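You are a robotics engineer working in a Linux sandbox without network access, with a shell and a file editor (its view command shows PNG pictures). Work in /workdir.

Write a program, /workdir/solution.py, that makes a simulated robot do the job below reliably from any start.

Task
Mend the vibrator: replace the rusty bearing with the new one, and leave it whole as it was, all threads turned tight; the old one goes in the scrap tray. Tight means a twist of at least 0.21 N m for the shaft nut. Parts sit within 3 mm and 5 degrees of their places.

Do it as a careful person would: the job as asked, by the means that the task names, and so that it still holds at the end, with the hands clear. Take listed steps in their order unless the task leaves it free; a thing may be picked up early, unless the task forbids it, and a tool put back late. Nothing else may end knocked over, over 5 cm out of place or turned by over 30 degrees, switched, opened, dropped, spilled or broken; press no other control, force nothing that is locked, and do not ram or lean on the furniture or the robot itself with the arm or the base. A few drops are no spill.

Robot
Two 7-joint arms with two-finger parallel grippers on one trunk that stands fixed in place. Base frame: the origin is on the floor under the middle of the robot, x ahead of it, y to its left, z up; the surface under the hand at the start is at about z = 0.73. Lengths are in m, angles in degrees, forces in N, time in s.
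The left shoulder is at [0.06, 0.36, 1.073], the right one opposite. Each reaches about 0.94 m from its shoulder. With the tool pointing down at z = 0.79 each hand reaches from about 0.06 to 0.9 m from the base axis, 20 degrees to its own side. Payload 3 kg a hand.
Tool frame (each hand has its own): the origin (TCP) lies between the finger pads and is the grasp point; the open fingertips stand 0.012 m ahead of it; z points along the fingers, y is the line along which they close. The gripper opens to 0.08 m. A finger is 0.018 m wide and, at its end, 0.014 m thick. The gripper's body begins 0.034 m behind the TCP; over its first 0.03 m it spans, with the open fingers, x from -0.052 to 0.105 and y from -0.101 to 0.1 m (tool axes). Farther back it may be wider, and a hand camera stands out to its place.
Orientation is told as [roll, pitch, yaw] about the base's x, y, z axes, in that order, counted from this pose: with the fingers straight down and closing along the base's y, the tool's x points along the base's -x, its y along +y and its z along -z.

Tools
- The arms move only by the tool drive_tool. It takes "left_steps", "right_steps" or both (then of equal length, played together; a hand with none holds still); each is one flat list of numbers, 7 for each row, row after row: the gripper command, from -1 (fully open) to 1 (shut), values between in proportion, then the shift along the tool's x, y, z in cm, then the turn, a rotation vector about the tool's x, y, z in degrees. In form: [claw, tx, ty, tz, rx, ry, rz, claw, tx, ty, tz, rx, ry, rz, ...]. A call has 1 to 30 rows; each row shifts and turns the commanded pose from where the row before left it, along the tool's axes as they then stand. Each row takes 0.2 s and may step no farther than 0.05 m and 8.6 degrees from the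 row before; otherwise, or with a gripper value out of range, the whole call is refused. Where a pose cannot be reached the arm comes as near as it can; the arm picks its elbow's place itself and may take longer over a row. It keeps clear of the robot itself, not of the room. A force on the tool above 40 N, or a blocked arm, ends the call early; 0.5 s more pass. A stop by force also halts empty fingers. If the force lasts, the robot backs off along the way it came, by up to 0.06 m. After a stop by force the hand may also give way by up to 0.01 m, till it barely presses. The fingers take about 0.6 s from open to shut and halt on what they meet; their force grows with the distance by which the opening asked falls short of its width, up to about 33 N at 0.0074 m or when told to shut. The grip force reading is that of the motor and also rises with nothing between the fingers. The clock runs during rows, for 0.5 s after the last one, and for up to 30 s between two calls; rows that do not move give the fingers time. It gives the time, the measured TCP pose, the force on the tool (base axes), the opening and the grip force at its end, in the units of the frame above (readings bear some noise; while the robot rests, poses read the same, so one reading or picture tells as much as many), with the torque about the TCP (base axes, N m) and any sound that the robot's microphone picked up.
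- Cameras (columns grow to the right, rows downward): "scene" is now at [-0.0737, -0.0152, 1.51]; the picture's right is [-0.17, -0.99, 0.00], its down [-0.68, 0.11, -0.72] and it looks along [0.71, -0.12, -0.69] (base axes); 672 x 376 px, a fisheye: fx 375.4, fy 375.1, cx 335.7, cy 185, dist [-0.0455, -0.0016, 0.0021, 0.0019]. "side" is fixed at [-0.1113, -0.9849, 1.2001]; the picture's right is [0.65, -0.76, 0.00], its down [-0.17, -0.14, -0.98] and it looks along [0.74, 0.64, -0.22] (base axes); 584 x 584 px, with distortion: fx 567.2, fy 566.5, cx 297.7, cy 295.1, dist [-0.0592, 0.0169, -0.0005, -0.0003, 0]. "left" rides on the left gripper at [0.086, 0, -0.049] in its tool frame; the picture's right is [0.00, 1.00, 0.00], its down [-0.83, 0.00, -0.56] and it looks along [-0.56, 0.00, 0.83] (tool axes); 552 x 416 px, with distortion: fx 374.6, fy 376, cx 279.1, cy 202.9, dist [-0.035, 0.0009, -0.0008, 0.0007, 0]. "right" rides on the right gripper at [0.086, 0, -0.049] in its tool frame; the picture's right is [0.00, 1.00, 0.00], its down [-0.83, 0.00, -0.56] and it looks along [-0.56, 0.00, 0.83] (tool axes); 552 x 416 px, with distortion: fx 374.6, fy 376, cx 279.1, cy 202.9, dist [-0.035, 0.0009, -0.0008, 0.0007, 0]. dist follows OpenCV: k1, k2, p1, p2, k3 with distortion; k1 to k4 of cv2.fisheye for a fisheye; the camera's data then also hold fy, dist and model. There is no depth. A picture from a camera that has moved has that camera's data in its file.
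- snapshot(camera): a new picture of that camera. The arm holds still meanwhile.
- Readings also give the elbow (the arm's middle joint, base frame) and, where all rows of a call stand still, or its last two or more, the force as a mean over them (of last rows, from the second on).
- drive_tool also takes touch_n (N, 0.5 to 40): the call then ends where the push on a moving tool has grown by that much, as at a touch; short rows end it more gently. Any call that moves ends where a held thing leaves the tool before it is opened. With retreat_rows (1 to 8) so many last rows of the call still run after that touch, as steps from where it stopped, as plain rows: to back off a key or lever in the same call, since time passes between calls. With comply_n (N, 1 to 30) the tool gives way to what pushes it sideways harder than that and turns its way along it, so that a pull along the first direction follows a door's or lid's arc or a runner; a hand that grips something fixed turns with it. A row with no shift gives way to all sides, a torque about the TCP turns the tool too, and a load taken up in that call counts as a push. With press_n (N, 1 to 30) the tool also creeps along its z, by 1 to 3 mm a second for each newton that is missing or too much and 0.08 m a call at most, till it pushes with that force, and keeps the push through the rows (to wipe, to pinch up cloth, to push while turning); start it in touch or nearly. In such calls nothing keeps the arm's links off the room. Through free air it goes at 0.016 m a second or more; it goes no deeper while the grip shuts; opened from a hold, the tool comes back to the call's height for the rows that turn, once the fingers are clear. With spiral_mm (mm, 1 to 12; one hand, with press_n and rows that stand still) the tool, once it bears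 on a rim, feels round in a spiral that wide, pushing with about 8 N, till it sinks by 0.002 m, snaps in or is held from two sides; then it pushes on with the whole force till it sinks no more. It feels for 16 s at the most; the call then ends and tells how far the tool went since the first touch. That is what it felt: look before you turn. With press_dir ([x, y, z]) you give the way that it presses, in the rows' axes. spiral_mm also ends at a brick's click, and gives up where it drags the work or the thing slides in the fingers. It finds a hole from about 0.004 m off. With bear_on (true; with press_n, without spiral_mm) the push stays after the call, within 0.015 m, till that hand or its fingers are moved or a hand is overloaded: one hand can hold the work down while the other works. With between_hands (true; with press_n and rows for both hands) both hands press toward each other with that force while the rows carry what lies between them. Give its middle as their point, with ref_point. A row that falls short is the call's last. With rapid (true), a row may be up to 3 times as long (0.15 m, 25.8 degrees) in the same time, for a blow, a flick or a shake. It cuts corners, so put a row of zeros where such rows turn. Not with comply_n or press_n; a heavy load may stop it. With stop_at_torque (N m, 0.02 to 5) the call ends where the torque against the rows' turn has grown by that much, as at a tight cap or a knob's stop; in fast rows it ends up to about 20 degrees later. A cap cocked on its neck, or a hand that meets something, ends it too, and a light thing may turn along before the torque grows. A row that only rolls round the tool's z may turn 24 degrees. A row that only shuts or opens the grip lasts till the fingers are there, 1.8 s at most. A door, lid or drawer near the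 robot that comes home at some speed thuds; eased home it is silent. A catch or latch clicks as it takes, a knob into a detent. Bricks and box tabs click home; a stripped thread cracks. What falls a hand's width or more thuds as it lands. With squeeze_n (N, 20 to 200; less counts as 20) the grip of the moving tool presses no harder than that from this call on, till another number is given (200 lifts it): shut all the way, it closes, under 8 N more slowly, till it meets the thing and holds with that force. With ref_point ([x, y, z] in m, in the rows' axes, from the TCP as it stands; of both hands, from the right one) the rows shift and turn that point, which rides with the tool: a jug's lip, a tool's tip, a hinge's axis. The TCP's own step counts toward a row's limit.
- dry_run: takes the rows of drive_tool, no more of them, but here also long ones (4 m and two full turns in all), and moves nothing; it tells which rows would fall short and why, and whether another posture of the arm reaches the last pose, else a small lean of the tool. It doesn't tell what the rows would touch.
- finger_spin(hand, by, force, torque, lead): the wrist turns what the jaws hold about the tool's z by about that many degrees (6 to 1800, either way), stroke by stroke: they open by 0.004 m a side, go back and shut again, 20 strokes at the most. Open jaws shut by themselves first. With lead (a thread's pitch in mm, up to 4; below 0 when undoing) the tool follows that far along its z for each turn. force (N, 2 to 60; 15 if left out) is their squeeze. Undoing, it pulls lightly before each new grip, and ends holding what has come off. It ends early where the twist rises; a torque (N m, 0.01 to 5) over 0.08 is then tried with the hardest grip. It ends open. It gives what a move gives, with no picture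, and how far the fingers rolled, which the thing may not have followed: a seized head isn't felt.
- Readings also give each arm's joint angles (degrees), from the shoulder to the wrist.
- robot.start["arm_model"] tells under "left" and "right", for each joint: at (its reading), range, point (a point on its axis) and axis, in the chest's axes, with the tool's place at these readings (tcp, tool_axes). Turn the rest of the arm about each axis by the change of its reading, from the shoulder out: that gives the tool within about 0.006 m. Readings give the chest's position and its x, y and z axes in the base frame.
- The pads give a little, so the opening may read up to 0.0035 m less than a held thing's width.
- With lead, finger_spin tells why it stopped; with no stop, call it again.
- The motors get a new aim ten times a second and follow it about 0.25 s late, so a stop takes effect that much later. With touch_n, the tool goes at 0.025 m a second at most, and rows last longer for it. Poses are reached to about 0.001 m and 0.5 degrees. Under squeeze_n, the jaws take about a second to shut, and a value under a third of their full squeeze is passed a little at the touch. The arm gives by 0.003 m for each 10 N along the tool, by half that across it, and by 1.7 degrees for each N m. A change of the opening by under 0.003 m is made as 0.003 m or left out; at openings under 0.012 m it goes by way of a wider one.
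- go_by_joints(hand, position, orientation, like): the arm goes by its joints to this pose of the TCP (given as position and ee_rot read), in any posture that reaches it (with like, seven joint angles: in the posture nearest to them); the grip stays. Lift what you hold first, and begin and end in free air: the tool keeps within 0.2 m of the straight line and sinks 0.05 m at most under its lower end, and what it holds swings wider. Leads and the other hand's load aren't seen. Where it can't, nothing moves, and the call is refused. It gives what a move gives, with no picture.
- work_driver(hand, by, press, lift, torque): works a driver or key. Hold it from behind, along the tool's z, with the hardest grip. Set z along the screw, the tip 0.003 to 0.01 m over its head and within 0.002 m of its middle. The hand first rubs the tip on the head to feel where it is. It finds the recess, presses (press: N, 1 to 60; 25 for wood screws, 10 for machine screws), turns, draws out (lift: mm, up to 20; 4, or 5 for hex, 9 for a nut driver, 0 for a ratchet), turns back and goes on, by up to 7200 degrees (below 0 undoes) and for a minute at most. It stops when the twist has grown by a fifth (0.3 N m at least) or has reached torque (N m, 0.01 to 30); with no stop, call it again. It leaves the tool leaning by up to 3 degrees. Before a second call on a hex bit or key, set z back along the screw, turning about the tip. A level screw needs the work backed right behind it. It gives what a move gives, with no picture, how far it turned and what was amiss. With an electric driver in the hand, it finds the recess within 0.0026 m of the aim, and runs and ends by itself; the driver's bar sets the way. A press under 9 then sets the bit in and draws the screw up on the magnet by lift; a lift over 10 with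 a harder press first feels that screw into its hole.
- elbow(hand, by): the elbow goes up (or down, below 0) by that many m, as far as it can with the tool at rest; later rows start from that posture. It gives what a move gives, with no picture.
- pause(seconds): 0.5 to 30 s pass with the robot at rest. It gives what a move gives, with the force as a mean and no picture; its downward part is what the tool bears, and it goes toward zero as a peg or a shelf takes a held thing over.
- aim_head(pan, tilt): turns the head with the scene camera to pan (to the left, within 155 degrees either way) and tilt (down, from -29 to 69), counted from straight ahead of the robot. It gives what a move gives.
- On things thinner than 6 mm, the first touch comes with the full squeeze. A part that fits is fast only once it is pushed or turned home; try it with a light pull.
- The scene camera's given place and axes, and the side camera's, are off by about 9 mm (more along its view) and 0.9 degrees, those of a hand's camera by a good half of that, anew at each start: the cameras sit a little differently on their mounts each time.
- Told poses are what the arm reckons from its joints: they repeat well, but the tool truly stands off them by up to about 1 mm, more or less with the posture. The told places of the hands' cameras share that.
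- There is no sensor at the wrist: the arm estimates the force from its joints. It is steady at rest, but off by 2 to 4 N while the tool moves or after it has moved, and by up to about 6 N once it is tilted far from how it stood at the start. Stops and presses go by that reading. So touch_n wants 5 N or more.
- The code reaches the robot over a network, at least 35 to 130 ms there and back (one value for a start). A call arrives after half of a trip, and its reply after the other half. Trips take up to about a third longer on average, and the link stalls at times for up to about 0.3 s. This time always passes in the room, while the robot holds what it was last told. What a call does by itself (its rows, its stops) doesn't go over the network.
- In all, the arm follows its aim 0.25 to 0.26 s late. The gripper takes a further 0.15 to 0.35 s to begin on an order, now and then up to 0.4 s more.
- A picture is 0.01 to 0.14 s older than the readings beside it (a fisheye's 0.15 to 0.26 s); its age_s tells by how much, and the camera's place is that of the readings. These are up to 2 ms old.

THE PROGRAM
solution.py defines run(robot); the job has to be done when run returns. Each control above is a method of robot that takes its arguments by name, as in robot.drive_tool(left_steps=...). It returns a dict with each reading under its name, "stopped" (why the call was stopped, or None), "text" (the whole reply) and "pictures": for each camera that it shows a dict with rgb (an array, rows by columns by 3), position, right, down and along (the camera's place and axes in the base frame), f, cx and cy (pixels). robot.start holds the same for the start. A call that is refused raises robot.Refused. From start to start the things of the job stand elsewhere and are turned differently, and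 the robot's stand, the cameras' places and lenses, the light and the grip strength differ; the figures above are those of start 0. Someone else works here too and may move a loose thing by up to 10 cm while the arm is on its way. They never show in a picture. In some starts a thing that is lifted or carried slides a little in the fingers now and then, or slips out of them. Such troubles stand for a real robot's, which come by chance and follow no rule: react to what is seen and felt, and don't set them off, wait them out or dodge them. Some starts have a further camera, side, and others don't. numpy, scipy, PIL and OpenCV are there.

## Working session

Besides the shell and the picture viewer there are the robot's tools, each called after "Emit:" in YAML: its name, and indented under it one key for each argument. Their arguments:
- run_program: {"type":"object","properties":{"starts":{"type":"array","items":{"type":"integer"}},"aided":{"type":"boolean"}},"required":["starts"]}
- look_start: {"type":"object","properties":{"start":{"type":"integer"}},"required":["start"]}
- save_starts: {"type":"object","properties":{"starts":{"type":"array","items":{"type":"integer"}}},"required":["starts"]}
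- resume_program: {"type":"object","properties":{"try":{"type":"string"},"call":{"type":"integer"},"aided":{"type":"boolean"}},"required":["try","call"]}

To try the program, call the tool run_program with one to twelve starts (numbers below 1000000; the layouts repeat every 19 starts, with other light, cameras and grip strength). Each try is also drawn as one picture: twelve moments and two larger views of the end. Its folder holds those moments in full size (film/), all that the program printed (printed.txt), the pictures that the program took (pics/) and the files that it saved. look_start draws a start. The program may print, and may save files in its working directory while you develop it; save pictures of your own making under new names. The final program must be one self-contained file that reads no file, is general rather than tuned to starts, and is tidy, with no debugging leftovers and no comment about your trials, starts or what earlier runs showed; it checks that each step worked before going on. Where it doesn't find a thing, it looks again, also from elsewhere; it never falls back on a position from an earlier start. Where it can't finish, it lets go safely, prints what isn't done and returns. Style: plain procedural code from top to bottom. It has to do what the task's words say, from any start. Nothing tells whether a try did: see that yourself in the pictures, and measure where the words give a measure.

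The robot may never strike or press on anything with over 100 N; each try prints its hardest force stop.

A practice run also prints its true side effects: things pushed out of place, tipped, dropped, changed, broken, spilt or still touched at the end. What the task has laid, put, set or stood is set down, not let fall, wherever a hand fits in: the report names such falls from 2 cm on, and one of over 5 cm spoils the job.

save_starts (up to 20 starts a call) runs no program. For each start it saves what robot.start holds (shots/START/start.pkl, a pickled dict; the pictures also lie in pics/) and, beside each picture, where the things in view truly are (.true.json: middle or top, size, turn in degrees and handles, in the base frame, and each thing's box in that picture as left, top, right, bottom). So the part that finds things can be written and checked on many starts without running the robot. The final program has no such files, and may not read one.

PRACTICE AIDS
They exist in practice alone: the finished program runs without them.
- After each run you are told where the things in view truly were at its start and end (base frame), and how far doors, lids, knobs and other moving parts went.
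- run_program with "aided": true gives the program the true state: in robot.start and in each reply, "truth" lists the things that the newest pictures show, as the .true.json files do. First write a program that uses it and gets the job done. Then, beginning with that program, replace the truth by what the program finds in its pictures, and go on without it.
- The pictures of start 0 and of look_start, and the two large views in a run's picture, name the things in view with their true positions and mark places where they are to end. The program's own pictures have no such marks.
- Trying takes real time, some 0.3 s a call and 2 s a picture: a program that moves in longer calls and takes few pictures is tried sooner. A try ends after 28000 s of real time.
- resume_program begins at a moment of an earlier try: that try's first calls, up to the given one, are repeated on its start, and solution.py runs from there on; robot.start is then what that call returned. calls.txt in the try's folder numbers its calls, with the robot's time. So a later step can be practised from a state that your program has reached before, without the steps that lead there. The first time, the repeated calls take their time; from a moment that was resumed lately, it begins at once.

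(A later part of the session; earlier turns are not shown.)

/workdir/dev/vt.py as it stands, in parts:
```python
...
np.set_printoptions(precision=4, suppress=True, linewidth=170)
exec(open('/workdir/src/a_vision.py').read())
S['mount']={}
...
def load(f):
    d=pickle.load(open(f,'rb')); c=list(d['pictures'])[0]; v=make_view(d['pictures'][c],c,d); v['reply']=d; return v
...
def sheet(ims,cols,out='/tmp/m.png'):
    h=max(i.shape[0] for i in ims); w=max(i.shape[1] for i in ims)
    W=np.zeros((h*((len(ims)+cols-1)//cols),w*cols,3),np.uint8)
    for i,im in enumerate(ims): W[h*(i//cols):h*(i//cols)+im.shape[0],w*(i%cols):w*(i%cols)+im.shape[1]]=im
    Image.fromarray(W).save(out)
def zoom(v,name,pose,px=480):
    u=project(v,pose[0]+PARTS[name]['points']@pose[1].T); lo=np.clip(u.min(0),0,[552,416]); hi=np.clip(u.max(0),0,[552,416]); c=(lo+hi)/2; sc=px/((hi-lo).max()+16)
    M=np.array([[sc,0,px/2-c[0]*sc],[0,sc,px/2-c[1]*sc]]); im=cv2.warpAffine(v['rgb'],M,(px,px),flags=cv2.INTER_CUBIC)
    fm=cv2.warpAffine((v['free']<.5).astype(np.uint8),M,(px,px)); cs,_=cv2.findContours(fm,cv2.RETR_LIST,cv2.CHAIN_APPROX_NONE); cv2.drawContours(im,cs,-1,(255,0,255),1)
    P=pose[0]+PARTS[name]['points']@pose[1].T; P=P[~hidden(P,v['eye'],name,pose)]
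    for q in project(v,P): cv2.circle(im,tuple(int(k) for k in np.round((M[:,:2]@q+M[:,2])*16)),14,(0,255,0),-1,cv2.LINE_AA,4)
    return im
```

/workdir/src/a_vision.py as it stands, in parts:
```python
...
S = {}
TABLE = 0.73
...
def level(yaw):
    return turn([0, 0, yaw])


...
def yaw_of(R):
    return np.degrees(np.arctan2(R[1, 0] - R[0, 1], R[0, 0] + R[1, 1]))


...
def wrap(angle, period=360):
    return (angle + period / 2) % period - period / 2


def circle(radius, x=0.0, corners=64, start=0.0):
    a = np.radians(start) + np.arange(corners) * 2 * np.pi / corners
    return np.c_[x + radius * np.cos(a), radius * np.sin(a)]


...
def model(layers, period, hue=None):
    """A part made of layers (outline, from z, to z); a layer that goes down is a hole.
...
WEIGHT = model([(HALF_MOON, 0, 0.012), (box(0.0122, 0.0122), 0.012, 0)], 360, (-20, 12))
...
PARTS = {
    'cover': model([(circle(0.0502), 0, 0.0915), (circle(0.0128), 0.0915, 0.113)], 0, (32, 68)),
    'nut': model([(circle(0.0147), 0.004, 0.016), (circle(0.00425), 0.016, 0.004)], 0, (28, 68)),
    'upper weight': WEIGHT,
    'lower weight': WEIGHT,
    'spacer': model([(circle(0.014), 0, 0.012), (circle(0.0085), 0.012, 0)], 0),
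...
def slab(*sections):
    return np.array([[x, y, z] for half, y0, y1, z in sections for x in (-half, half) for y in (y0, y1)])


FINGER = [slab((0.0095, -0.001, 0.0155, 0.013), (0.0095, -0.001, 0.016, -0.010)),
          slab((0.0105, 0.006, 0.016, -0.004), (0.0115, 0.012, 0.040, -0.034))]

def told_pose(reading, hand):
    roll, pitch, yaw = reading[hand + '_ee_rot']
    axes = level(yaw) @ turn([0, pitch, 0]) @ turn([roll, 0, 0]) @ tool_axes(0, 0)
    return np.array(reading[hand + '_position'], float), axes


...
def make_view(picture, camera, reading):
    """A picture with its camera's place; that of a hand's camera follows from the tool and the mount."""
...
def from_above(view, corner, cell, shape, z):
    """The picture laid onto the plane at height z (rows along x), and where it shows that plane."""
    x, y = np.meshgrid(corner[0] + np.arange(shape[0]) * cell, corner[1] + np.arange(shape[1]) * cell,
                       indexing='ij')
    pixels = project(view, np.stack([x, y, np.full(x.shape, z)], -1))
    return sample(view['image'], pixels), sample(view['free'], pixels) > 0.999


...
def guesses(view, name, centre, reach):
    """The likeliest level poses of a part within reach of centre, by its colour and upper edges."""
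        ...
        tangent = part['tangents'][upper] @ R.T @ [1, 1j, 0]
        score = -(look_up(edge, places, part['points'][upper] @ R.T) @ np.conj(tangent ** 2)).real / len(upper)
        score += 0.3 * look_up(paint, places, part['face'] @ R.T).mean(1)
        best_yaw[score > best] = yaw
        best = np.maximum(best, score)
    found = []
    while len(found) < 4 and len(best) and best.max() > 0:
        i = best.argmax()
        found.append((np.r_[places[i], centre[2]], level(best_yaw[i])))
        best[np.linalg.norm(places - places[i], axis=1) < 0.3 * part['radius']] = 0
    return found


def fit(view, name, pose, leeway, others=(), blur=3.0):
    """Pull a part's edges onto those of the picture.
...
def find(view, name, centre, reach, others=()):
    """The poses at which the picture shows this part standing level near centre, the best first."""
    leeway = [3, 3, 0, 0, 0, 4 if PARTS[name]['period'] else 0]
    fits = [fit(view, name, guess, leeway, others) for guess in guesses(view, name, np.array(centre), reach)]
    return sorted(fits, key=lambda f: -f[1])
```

View /tmp/m.png

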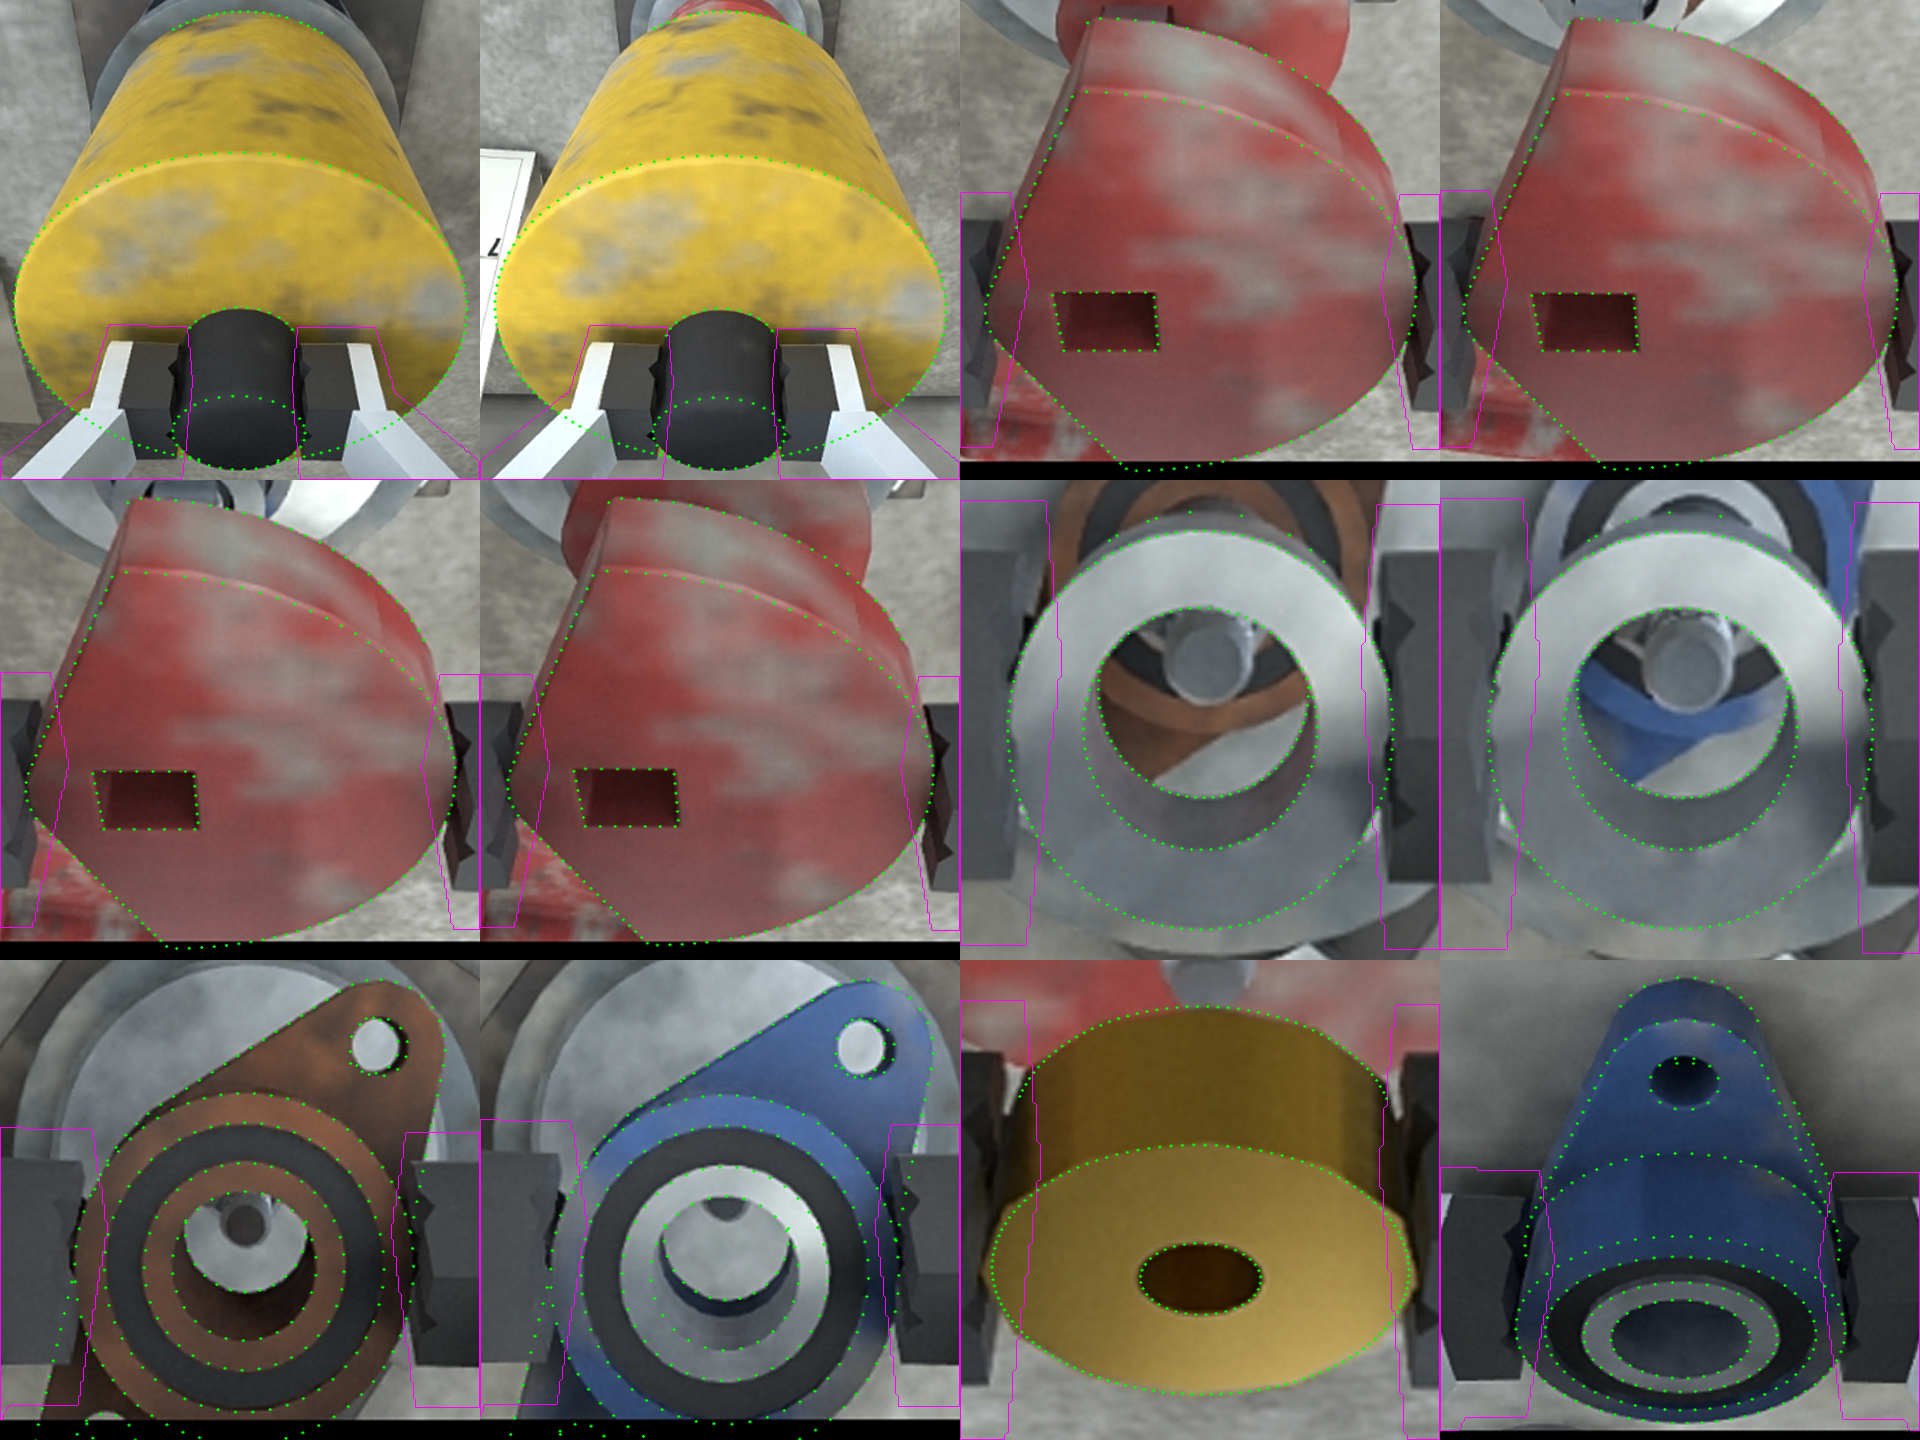

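```bash
cd /workdir; python - <<'E'
s=open('src/a_vision.py').read()
a=s.index('FINGER = '); b=s.index('def told_pose')
s=s[:a]+'''FINGER = [slab((0.009, 0.0015, 0.0150, 0.0105), (0.009, 0.0015, 0.016, -0.010)),
          slab((0.0105, 0.008, 0.016, -0.005), (0.0115, 0.012, 0.038, -0.034))]


'''+s[b:]
open('src/a_vision.py','w').write(s)
E
cat > /tmp/t5.py <<'E'
exec(open('/workdir/dev/vt.py').read())
R_='/workdir/runs/'
S['mount']=pickle.load(open('/workdir/dev/m0.pkl','rb'))
L=[('002_start0/v%d'%i,[.73,-.15,.873]) for i in range(6)]+[('004_start0/p0',[.6,-.3005,.73]),('006_start0/n0',[.6,-.3005,.73]),('006_start0/n1',[.6,-.3005,.73]),('006_start0/n2',[.7295,-.1497,.9002]),('006_start0/n3',[.7295,-.15,.880])]
V=[load(R_+f+'.pkl') for f,_ in L]
for r,z0,rh in [(.015,.004,.00425),(.015,.005,.00425),(.015,.003,.00425),(.015,.004,.0045),(.015,.004,.004)]:
    PARTS['nut']=model([(circle(r,0,12), z0, 0.016), (circle(rh), 0.016, z0)], 30, (28, 68)); print(r,z0,rh); ims=[]
    for v,(f,c) in zip(V,L):
        p,q=max((fit(v,'nut',(np.array(c),level(y)),[2,2,2,0,0,5]) for y in (0,10,20)),key=lambda f:f[1])
        print('   ',f,((p[0]-c)*1000).round(1),round(float(yaw_of(p[1]))%30,1),round(q,2)); ims.append(zoom(v,'nut',p))
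    if z0==.004 and rh==.00425: sheet(ims,4)
E
python /tmp/t5.py
```

```text
0.015 0.004 0.00425
    002_start0/v0 [ 0.6 -0.  -0.5] 0.3 0.84
    002_start0/v1 [ 0.6  0.9 -0.3] 0.6 0.85
    002_start0/v2 [ 4.  -0.2 -0.6] 8.9 0.61
    002_start0/v3 [ 3.2  2.7 -0.7] 1.1 0.64
    002_start0/v4 [ 2.5 -2.8 -0.6] 29.1 0.78
    002_start0/v5 [ 0.3  3.5 -0.2] 0.2 0.77
    004_start0/p0 [ 0.3 -0.2  0.2] 28.1 0.86
    006_start0/n0 [ 0.2  0.9 -0. ] 27.8 0.74
    006_start0/n1 [0.8 1.2 0.2] 27.7 0.8
    006_start0/n2 [-2.1  0.5  0.2] 27.5 0.78
    006_start0/n3 [-0.7  0.8  0.3] 27.8 0.79
0.015 0.005 0.00425
    002_start0/v0 [-0.1 -0.   0.2] 0.2 0.87
    002_start0/v1 [0.2 0.2 0.4] 0.3 0.88
    002_start0/v2 [ 0.1 -0.2 -0. ] 9.0 0.65
    002_start0/v3 [ 0.3 -0.1 -0. ] 0.5 0.7
    002_start0/v4 [-0.2 -0.1  0. ] 29.6 0.82
    002_start0/v5 [ 0.3 -0.1  0.4] 30.0 0.85
    004_start0/p0 [-0.3 -0.2  0.9] 28.1 0.87
    006_start0/n0 [ 0.2 -0.1  0.8] 27.6 0.8
    006_start0/n1 [ 0.9 -0.2  1. ] 28.1 0.94
    006_start0/n2 [-0.5  0.5  1.2] 28.0 0.91
    006_start0/n3 [0.7 0.9 1.2] 27.8 0.9
0.015 0.003 0.00425
    002_start0/v0 [ 0.5 -0.1 -0.4] 0.1 0.78
    002_start0/v1 [ 0.5  0.8 -0.3] 1.1 0.79
    002_start0/v2 [-0.3 -0.   0. ] 9.4 0.46
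    002_start0/v3 [-0.8 -1.4  0.2] 0.4 0.52
    002_start0/v4 [-0.1 -0.2  0. ] 29.9 0.65
    002_start0/v5 [ 0.3 -1.9  0.7] 0.2 0.67
    004_start0/p0 [ 0.1 -0.2  0.3] 28.3 0.81
    006_start0/n0 [ 0.2 -0.6  1.2] 28.0 0.69
    006_start0/n1 [ 0.9 -0.2  1. ] 28.5 0.8
    006_start0/n2 [-0.5  0.6  1.2] 27.9 0.71
    006_start0/n3 [0.5 0.9 1. ] 28.2 0.74
0.015 0.004 0.0045
    002_start0/v0 [ 0.7 -0.  -0.6] 0.3 0.85
    002_start0/v1 [ 0.6  0.9 -0.4] 0.5 0.85
    002_start0/v2 [ 4.  -0.2 -0.6] 8.9 0.61
    002_start0/v3 [ 2.9  2.7 -0.7] 8.5 0.63
    002_start0/v4 [ 2.5 -2.8 -0.6] 29.1 0.77
    002_start0/v5 [ 0.3  3.5 -0.2] 0.2 0.76
    004_start0/p0 [ 0.3 -0.2  0. ] 28.1 0.83
    006_start0/n0 [ 0.3  1.  -0.1] 27.8 0.73
    006_start0/n1 [0.8 1.5 0. ] 27.6 0.79
    006_start0/n2 [-2.3  0.5  0.2] 27.4 0.77
    006_start0/n3 [-0.9  0.8  0.2] 27.6 0.78
0.015 0.004 0.004
    002_start0/v0 [ 0.7 -0.  -0.5] 0.3 0.83
    002_start0/v1 [ 0.5  0.8 -0.3] 0.6 0.84
    002_start0/v2 [ 3.9 -0.3 -0.6] 8.8 0.61
    002_start0/v3 [ 3.2  2.7 -0.7] 1.2 0.63
    002_start0/v4 [ 2.5 -2.8 -0.6] 29.1 0.78
    002_start0/v5 [ 0.3  3.5 -0.3] 0.2 0.76
    004_start0/p0 [ 0.2 -0.2  0.3] 28.1 0.85
    006_start0/n0 [0.2 0.8 0. ] 27.8 0.72
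    006_start0/n1 [0.8 1.2 0.2] 27.8 0.77
    006_start0/n2 [-2.   0.5  0.3] 27.5 0.74
    006_start0/n3 [-0.6  0.8  0.4] 27.8 0.75
```

View /tmp/m.png

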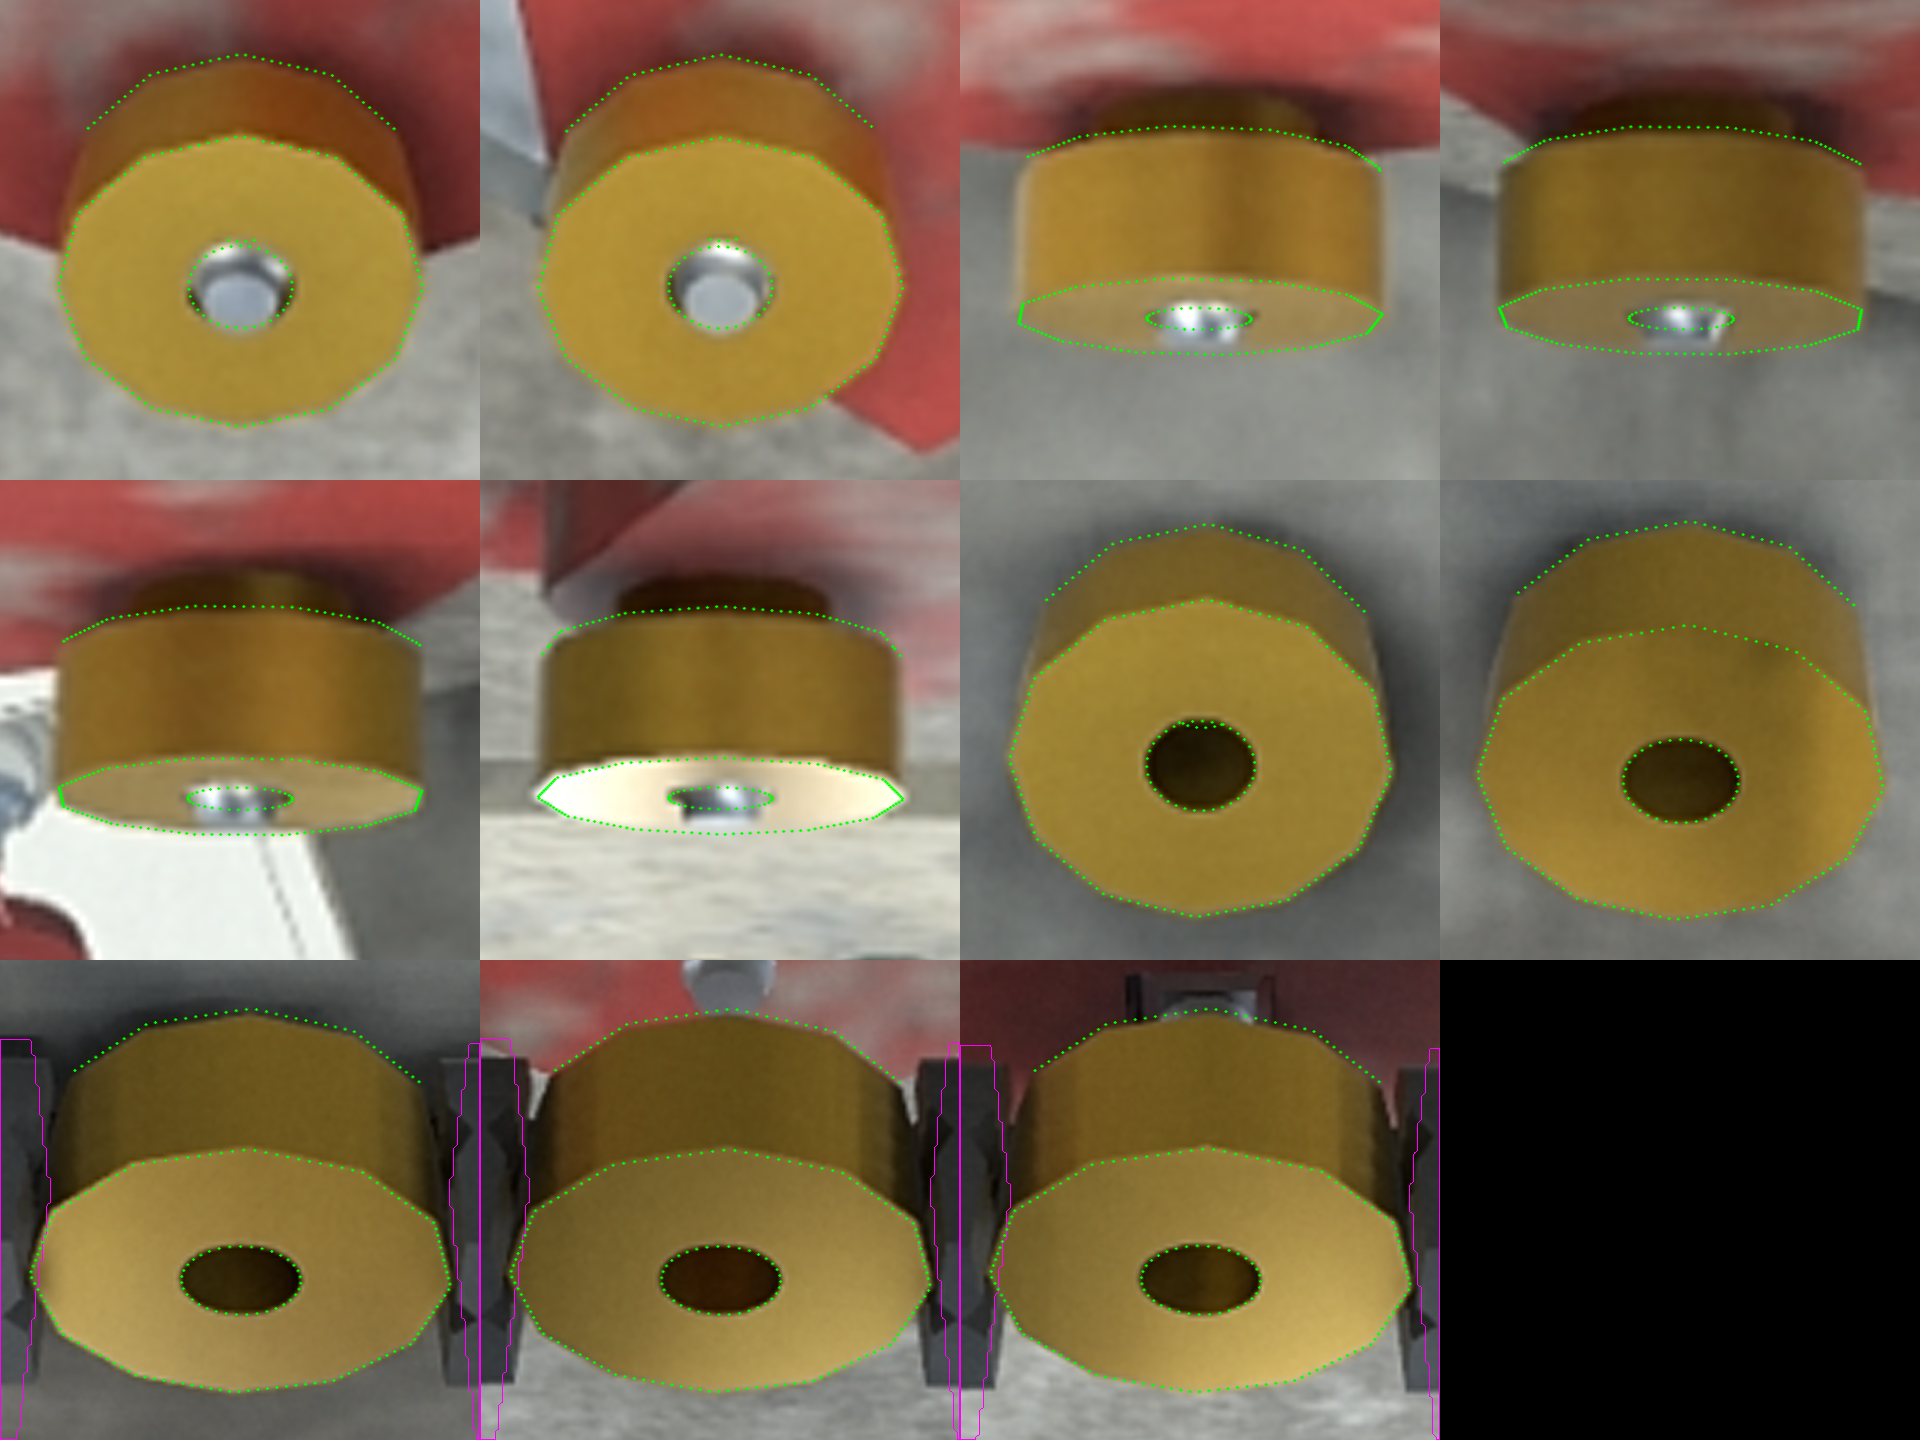

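```bash
cd /workdir; python - <<'E'
s=open('src/a_vision.py').read()
a=s.index("    'nut': model("); b=s.index("    'upper weight': WEIGHT")
s=s[:a]+"""    'nut': model([(circle(0.009), 0, 0.0054), (circle(0.015, corners=12), 0.0054, 0.0164),
                  (circle(0.00425), 0.0164, 0)], 30, (28, 68)),
"""+s[b:]
s=s.replace("found.append((np.r_[places[i], centre[2]], level(best_yaw[i])))","found.append(((np.r_[places[i], centre[2]], level(best_yaw[i])), best[i]))").replace("for guess in guesses(view","for guess, _ in guesses(view")
open('src/a_vision.py','w').write(s)
E
cat > /tmp/t6.py <<'E'
exec(open('/workdir/dev/vt.py').read())
import json
ims=[]
for i in range(19):
    s=pickle.load(open(f'/workdir/shots/{i}/start.pkl','rb')); v=make_view(s['pictures']['scene'],'scene',s)
    T={t['name']:t for t in json.load(open(f'/workdir/shots/{i}/pics/000_scene.true.json'))['things']}
    im,seen=from_above(v,[.45,-.35],.005,(100,140),TABLE); S['white']['scene']=np.median(im[seen],0)
    print(i,S['white']['scene'])
    for n,tn,z in (('cover','weight cover',.81),('tray','scrap tray',.73),('new bearing','new bearing',.73)):
        t=time.time(); g=guesses(v,n,np.array([.7,0,z]),.5); t=time.time()-t
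        if tn not in T: print('   ',n,'not in view',[(p[0][:2],round(q,2)) for p,q in g[:2]]); continue
        c=T[tn].get('centre',T[tn].get('top'))
        print('   ',n,f'{t:.1f}s',[(((p[0]-c)[:2]*1000).round().tolist(),round(float(wrap(yaw_of(p[1])-T[tn]['yaw'],180))),round(float(q),2)) for p,q in g])
    im,seen=from_above(v,[.15,-.85],.004,(300,425),TABLE); im=np.clip(im/S['white']['scene']*120,0,255).astype(np.uint8)[::-1,::-1].copy()
    for x in (.3,.4,.6,.8): cv2.line(im,(0,int(299-(x-.15)/.004)),(425,int(299-(x-.15)/.004)),(0,255,0),1)
    for y in (-.6,0,.6): cv2.line(im,(int(424-(y+.85)/.004),0),(int(424-(y+.85)/.004),300),(0,255,0),1)
    ims.append(im)
sheet(ims,4)
E
python /tmp/t6.py
```

```text
0 [102.4375 101.9531  95.6929]
    cover 0.2s [([1.0, 7.0], -90, 0.69), ([-95.0, 19.0], -90, 0.5), ([-15.0, 10.0], -90, 0.47), ([-61.0, 16.0], -90, 0.42)]
    tray 0.2s [([-1.0, 2.0], 0, 0.62), ([-32.0, 2.0], 0, 0.49), ([29.0, -5.0], 12, 0.43), ([-16.0, -24.0], -90, 0.41)]
    new bearing 0.1s [([5.0, 5.0], 1, 0.61), ([-18.0, 5.0], 43, 0.36), ([17.0, 1.0], -17, 0.36), ([-6.0, 9.0], -17, 0.36)]
1 [109.6875 107.1328 102.4492]
    cover 0.1s [([2.0, 4.0], -90, 0.77), ([-92.0, 1.0], -90, 0.52), ([-61.0, 1.0], -90, 0.44), ([-14.0, 4.0], -90, 0.42)]
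    tray 0.2s [([5.0, 2.0], 2, 0.63), ([-26.0, -6.0], 2, 0.51), ([-3.0, -29.0], 86, 0.46), ([-11.0, 28.0], -88, 0.41)]
    new bearing 0.1s [([10.0, 0.0], 6, 0.53), ([-2.0, 4.0], 0, 0.45), ([-17.0, -3.0], 54, 0.35), ([-29.0, 4.0], 30, 0.23)]
2 [128.0898 119.8125 108.1851]
    cover 0.1s [([-11.0, 21.0], -90, 0.83), ([-110.0, 30.0], -90, 0.54), ([-27.0, 21.0], -90, 0.44), ([-70.0, 27.0], -90, 0.44)]
    tray 0.2s [([-6.0, 23.0], 0, 0.64), ([-36.0, 16.0], 0, 0.57), ([-10.0, -7.0], -90, 0.49), ([-32.0, 46.0], -90, 0.42)]
    new bearing 0.1s [([-9.0, 21.0], -2, 0.54), ([-32.0, 13.0], -50, 0.38), ([-21.0, 17.0], 4, 0.34), ([2.0, 24.0], -14, 0.32)]
3 [100.8535  98.5     96.4707]
    cover 0.1s [([31.0, 5.0], -90, 0.72), ([-61.0, 18.0], -90, 0.53), ([-35.0, 15.0], -90, 0.46), ([14.0, 8.0], -90, 0.46)]
    tray 0.2s [([26.0, 13.0], -3, 0.58), ([-2.0, 1.0], 3, 0.48), ([30.0, -18.0], -87, 0.45), ([2.0, 33.0], -87, 0.4)]
    new bearing 0.1s [([25.0, 8.0], 3, 0.58), ([1.0, -0.0], 9, 0.39), ([13.0, 4.0], -9, 0.38), ([37.0, 12.0], 15, 0.34)]
4 [91.8125 91.5967 86.4951]
    cover 0.1s [([-7.0, 16.0], -90, 0.81), ([-22.0, 16.0], -90, 0.47), ([-101.0, 10.0], -90, 0.45), ([-101.0, 25.0], -90, 0.43)]
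    tray 0.2s [([-13.0, 18.0], 2, 0.54), ([-43.0, 6.0], -4, 0.47), ([-40.0, 36.0], -88, 0.44), ([-17.0, -12.0], -88, 0.43)]
    new bearing 0.1s [([-10.0, 11.0], 7, 0.57), ([-33.0, 3.0], 25, 0.35), ([1.0, 3.0], 13, 0.3), ([-18.0, -0.0], -17, 0.27)]
5 [100.2856  98.5625  87.7715]
    cover 0.1s [([-11.0, 4.0], -90, 0.75), ([-100.0, 25.0], -90, 0.51), ([-26.0, 7.0], -90, 0.47), ([-72.0, 16.0], -90, 0.41)]
    tray 0.2s [([-13.0, 5.0], 0, 0.56), ([-28.0, -21.0], -84, 0.43), ([-43.0, 5.0], 0, 0.42), ([29.0, -6.0], 0, 0.39)]
    new bearing 0.1s [([-8.0, 5.0], 3, 0.54), ([-35.0, 9.0], 9, 0.34), ([-1.0, -6.0], -3, 0.28), ([-23.0, 1.0], 15, 0.25)]
6 [122.3281 111.5815 104.4219]
    cover 0.1s [([6.0, 8.0], -90, 0.8), ([-81.0, 14.0], -90, 0.51), ([-9.0, 8.0], -90, 0.48), ([-97.0, 14.0], -90, 0.46)]
    tray 0.2s [([7.0, 10.0], 3, 0.59), ([-20.0, 25.0], 87, 0.52), ([-20.0, -6.0], -3, 0.48), ([10.0, -21.0], 87, 0.42)]
    new bearing 0.1s [([6.0, 3.0], -5, 0.54), ([10.0, 15.0], 13, 0.29), ([-5.0, -5.0], -5, 0.25), ([-13.0, -20.0], -47, 0.25)]
7 [92.9219 93.7812 94.0327]
    cover 0.1s [([-35.0, 7.0], -90, 0.68), ([-127.0, 16.0], -90, 0.5), ([-93.0, 10.0], -90, 0.46), ([-59.0, 13.0], -90, 0.45)]
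    tray 0.2s [([-28.0, -2.0], 1, 0.59), ([-6.0, 20.0], 1, 0.41), ([-43.0, 24.0], -89, 0.39), ([-24.0, -33.0], -89, 0.38)]
    new bearing 0.1s [([-17.0, 3.0], 5, 0.58), ([-40.0, 7.0], 11, 0.34), ([-6.0, -1.0], 17, 0.31), ([-29.0, -1.0], 5, 0.27)]
8 [109.9873 102.2881  93.8438]
    cover 0.1s [([-37.0, 2.0], -90, 0.79), ([-53.0, 5.0], -90, 0.49), ([-119.0, 17.0], -90, 0.46), ([-135.0, 11.0], -90, 0.42)]
    tray 0.2s [([-45.0, 2.0], -2, 0.66), ([-45.0, -29.0], -86, 0.43), ([-2.0, 13.0], -8, 0.42), ([-49.0, 32.0], -2, 0.41)]
    new bearing 0.1s [([-36.0, 0.0], 1, 0.61), ([-48.0, -3.0], 1, 0.38), ([-64.0, -7.0], 19, 0.34), ([-25.0, 4.0], -5, 0.28)]
9 [128.1235 123.6846 113.7939]
    cover 0.1s [([-25.0, 8.0], -90, 0.7), ([-114.0, 11.0], -90, 0.52), ([-40.0, 8.0], -90, 0.47), ([-87.0, 14.0], -90, 0.46)]
    tray 0.2s [([-27.0, 9.0], -1, 0.67), ([-53.0, -6.0], -1, 0.49), ([-27.0, -21.0], 89, 0.44), ([15.0, 28.0], -1, 0.42)]
    new bearing 0.1s [([-25.0, 7.0], 1, 0.65), ([-36.0, 3.0], -17, 0.34), ([-40.0, 26.0], 37, 0.33), ([-25.0, -9.0], -59, 0.3)]
10 [100.5479  93.0381  82.    ]
    cover 0.1s [([21.0, 12.0], -90, 0.82), ([5.0, 15.0], -90, 0.51), ([-68.0, 25.0], -90, 0.5), ([18.0, 28.0], -90, 0.44)]
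    tray 0.2s [([27.0, 18.0], 1, 0.62), ([-5.0, 10.0], 1, 0.54), ([19.0, -14.0], -89, 0.49), ([7.0, 42.0], -89, 0.45)]
    new bearing 0.1s [([22.0, 13.0], -1, 0.56), ([6.0, 33.0], 65, 0.39), ([18.0, -7.0], -67, 0.34), ([10.0, 13.0], -25, 0.32)]
11 [107.5996  99.7617  91.8916]
    cover 0.1s [([1.0, 8.0], -90, 0.82), ([-91.0, 26.0], -90, 0.52), ([-14.0, 11.0], -90, 0.47), ([-60.0, 23.0], -90, 0.43)]
    tray 0.2s [([-3.0, 7.0], 2, 0.55), ([-33.0, 11.0], 2, 0.45), ([-3.0, 37.0], -88, 0.45), ([27.0, -5.0], 26, 0.39)]
    new bearing 0.1s [([-3.0, 10.0], 7, 0.59), ([-22.0, 25.0], 13, 0.33), ([-7.0, -13.0], 1, 0.32), ([-15.0, 13.0], -11, 0.32)]
12 [107.0786 108.0273 105.1289]
    cover 0.1s [([-5.0, 7.0], -90, 0.64), ([-100.0, 7.0], -90, 0.48), ([-20.0, 7.0], -90, 0.43), ([-66.0, 4.0], -90, 0.42)]
    tray 0.2s [([-2.0, 5.0], -5, 0.58), ([-32.0, 1.0], 1, 0.45), ([24.0, -10.0], 19, 0.41), ([-17.0, 31.0], 85, 0.38)]
    new bearing 0.1s [([4.0, 1.0], 0, 0.52), ([-26.0, 5.0], 0, 0.4), ([-11.0, 1.0], 6, 0.32), ([-37.0, 13.0], -6, 0.25)]
13 [124.4878  84.0669  63.2725]
    cover 0.1s [([11.0, 11.0], -90, 0.74), ([-85.0, 20.0], -90, 0.52), ([-5.0, 11.0], -90, 0.43), ([-54.0, 17.0], -90, 0.42)]
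    tray 0.2s [([7.0, 15.0], 4, 0.62), ([-23.0, 7.0], -2, 0.49), ([37.0, 19.0], 4, 0.41), ([-54.0, 3.0], 4, 0.34)]
    new bearing 0.1s [([10.0, 4.0], 9, 0.48), ([-2.0, 8.0], 3, 0.31), ([-17.0, 8.0], 3, 0.28), ([21.0, 8.0], 21, 0.27)]
14 [125.375  118.0537 110.    ]
    cover 0.1s [([38.0, 3.0], -90, 0.85), ([-63.0, 19.0], -90, 0.58), ([-26.0, 9.0], -90, 0.46), ([10.0, 6.0], -90, 0.44)]
    tray 0.2s [([29.0, 8.0], -1, 0.64), ([-1.0, 4.0], -1, 0.64), ([14.0, 34.0], 89, 0.54), ([14.0, -23.0], -85, 0.5)]
    new bearing 0.1s [([22.0, 5.0], 6, 0.58), ([11.0, 1.0], 0, 0.43), ([-5.0, 1.0], 48, 0.41), ([-16.0, 5.0], 36, 0.36)]
15 [92.0283 85.5537 76.5312]
    cover 0.1s [([5.0, 9.0], -90, 0.65), ([-85.0, 31.0], -90, 0.5), ([-10.0, 12.0], -90, 0.44), ([-54.0, 21.0], -90, 0.4)]
    tray 0.2s [([2.0, 10.0], 0, 0.57), ([-24.0, -5.0], 0, 0.41), ([2.0, -20.0], -90, 0.4), ([40.0, 22.0], -6, 0.39)]
    new bearing 0.1s [([2.0, 8.0], 10, 0.53), ([-13.0, 27.0], 16, 0.34), ([-9.0, 11.0], 22, 0.32), ([14.0, 11.0], 28, 0.29)]
16 [98.1484 91.6289 81.1055]
    cover 0.1s [([-11.0, -2.0], -90, 0.72), ([-100.0, 14.0], -90, 0.51), ([-27.0, 1.0], -90, 0.47), ([-72.0, 4.0], -90, 0.43)]
    tray 0.2s [([-12.0, 0.0], -1, 0.58), ([-42.0, 0.0], -1, 0.47), ([-27.0, -26.0], -85, 0.42), ([-27.0, 27.0], 89, 0.42)]
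    new bearing 0.1s [([-13.0, -2.0], 5, 0.6), ([-28.0, 2.0], 5, 0.36), ([-43.0, 6.0], -7, 0.34), ([-2.0, -9.0], 5, 0.24)]
17 [98.332  96.6172 91.5889]
    cover 0.1s [([-6.0, 8.0], -90, 0.75), ([-99.0, 2.0], -90, 0.45), ([-21.0, 8.0], -90, 0.45), ([-65.0, -1.0], -90, 0.41)]
    tray 0.2s [([-8.0, 13.0], 3, 0.55), ([-39.0, 10.0], 3, 0.47), ([26.0, 13.0], 3, 0.46), ([-24.0, 40.0], 87, 0.44)]
    new bearing 0.1s [([-3.0, 7.0], 6, 0.53), ([-18.0, -20.0], 6, 0.34), ([-7.0, -5.0], 6, 0.31), ([-14.0, 10.0], 24, 0.3)]
18 [94.125  86.0459 76.1001]
    cover 0.1s [([16.0, -6.0], -90, 0.55), ([-73.0, 0.0], -90, 0.46), ([-8.0, -3.0], -90, 0.41), ([-45.0, 3.0], -90, 0.39)]
    tray 0.2s [([21.0, -5.0], -1, 0.6), ([-9.0, -2.0], 5, 0.47), ([51.0, -17.0], 5, 0.4), ([32.0, 25.0], -1, 0.39)]
    new bearing 0.1s [([21.0, -9.0], -1, 0.52), ([2.0, -28.0], 5, 0.32), ([14.0, 3.0], 17, 0.3), ([6.0, -9.0], 23, 0.28)]
```

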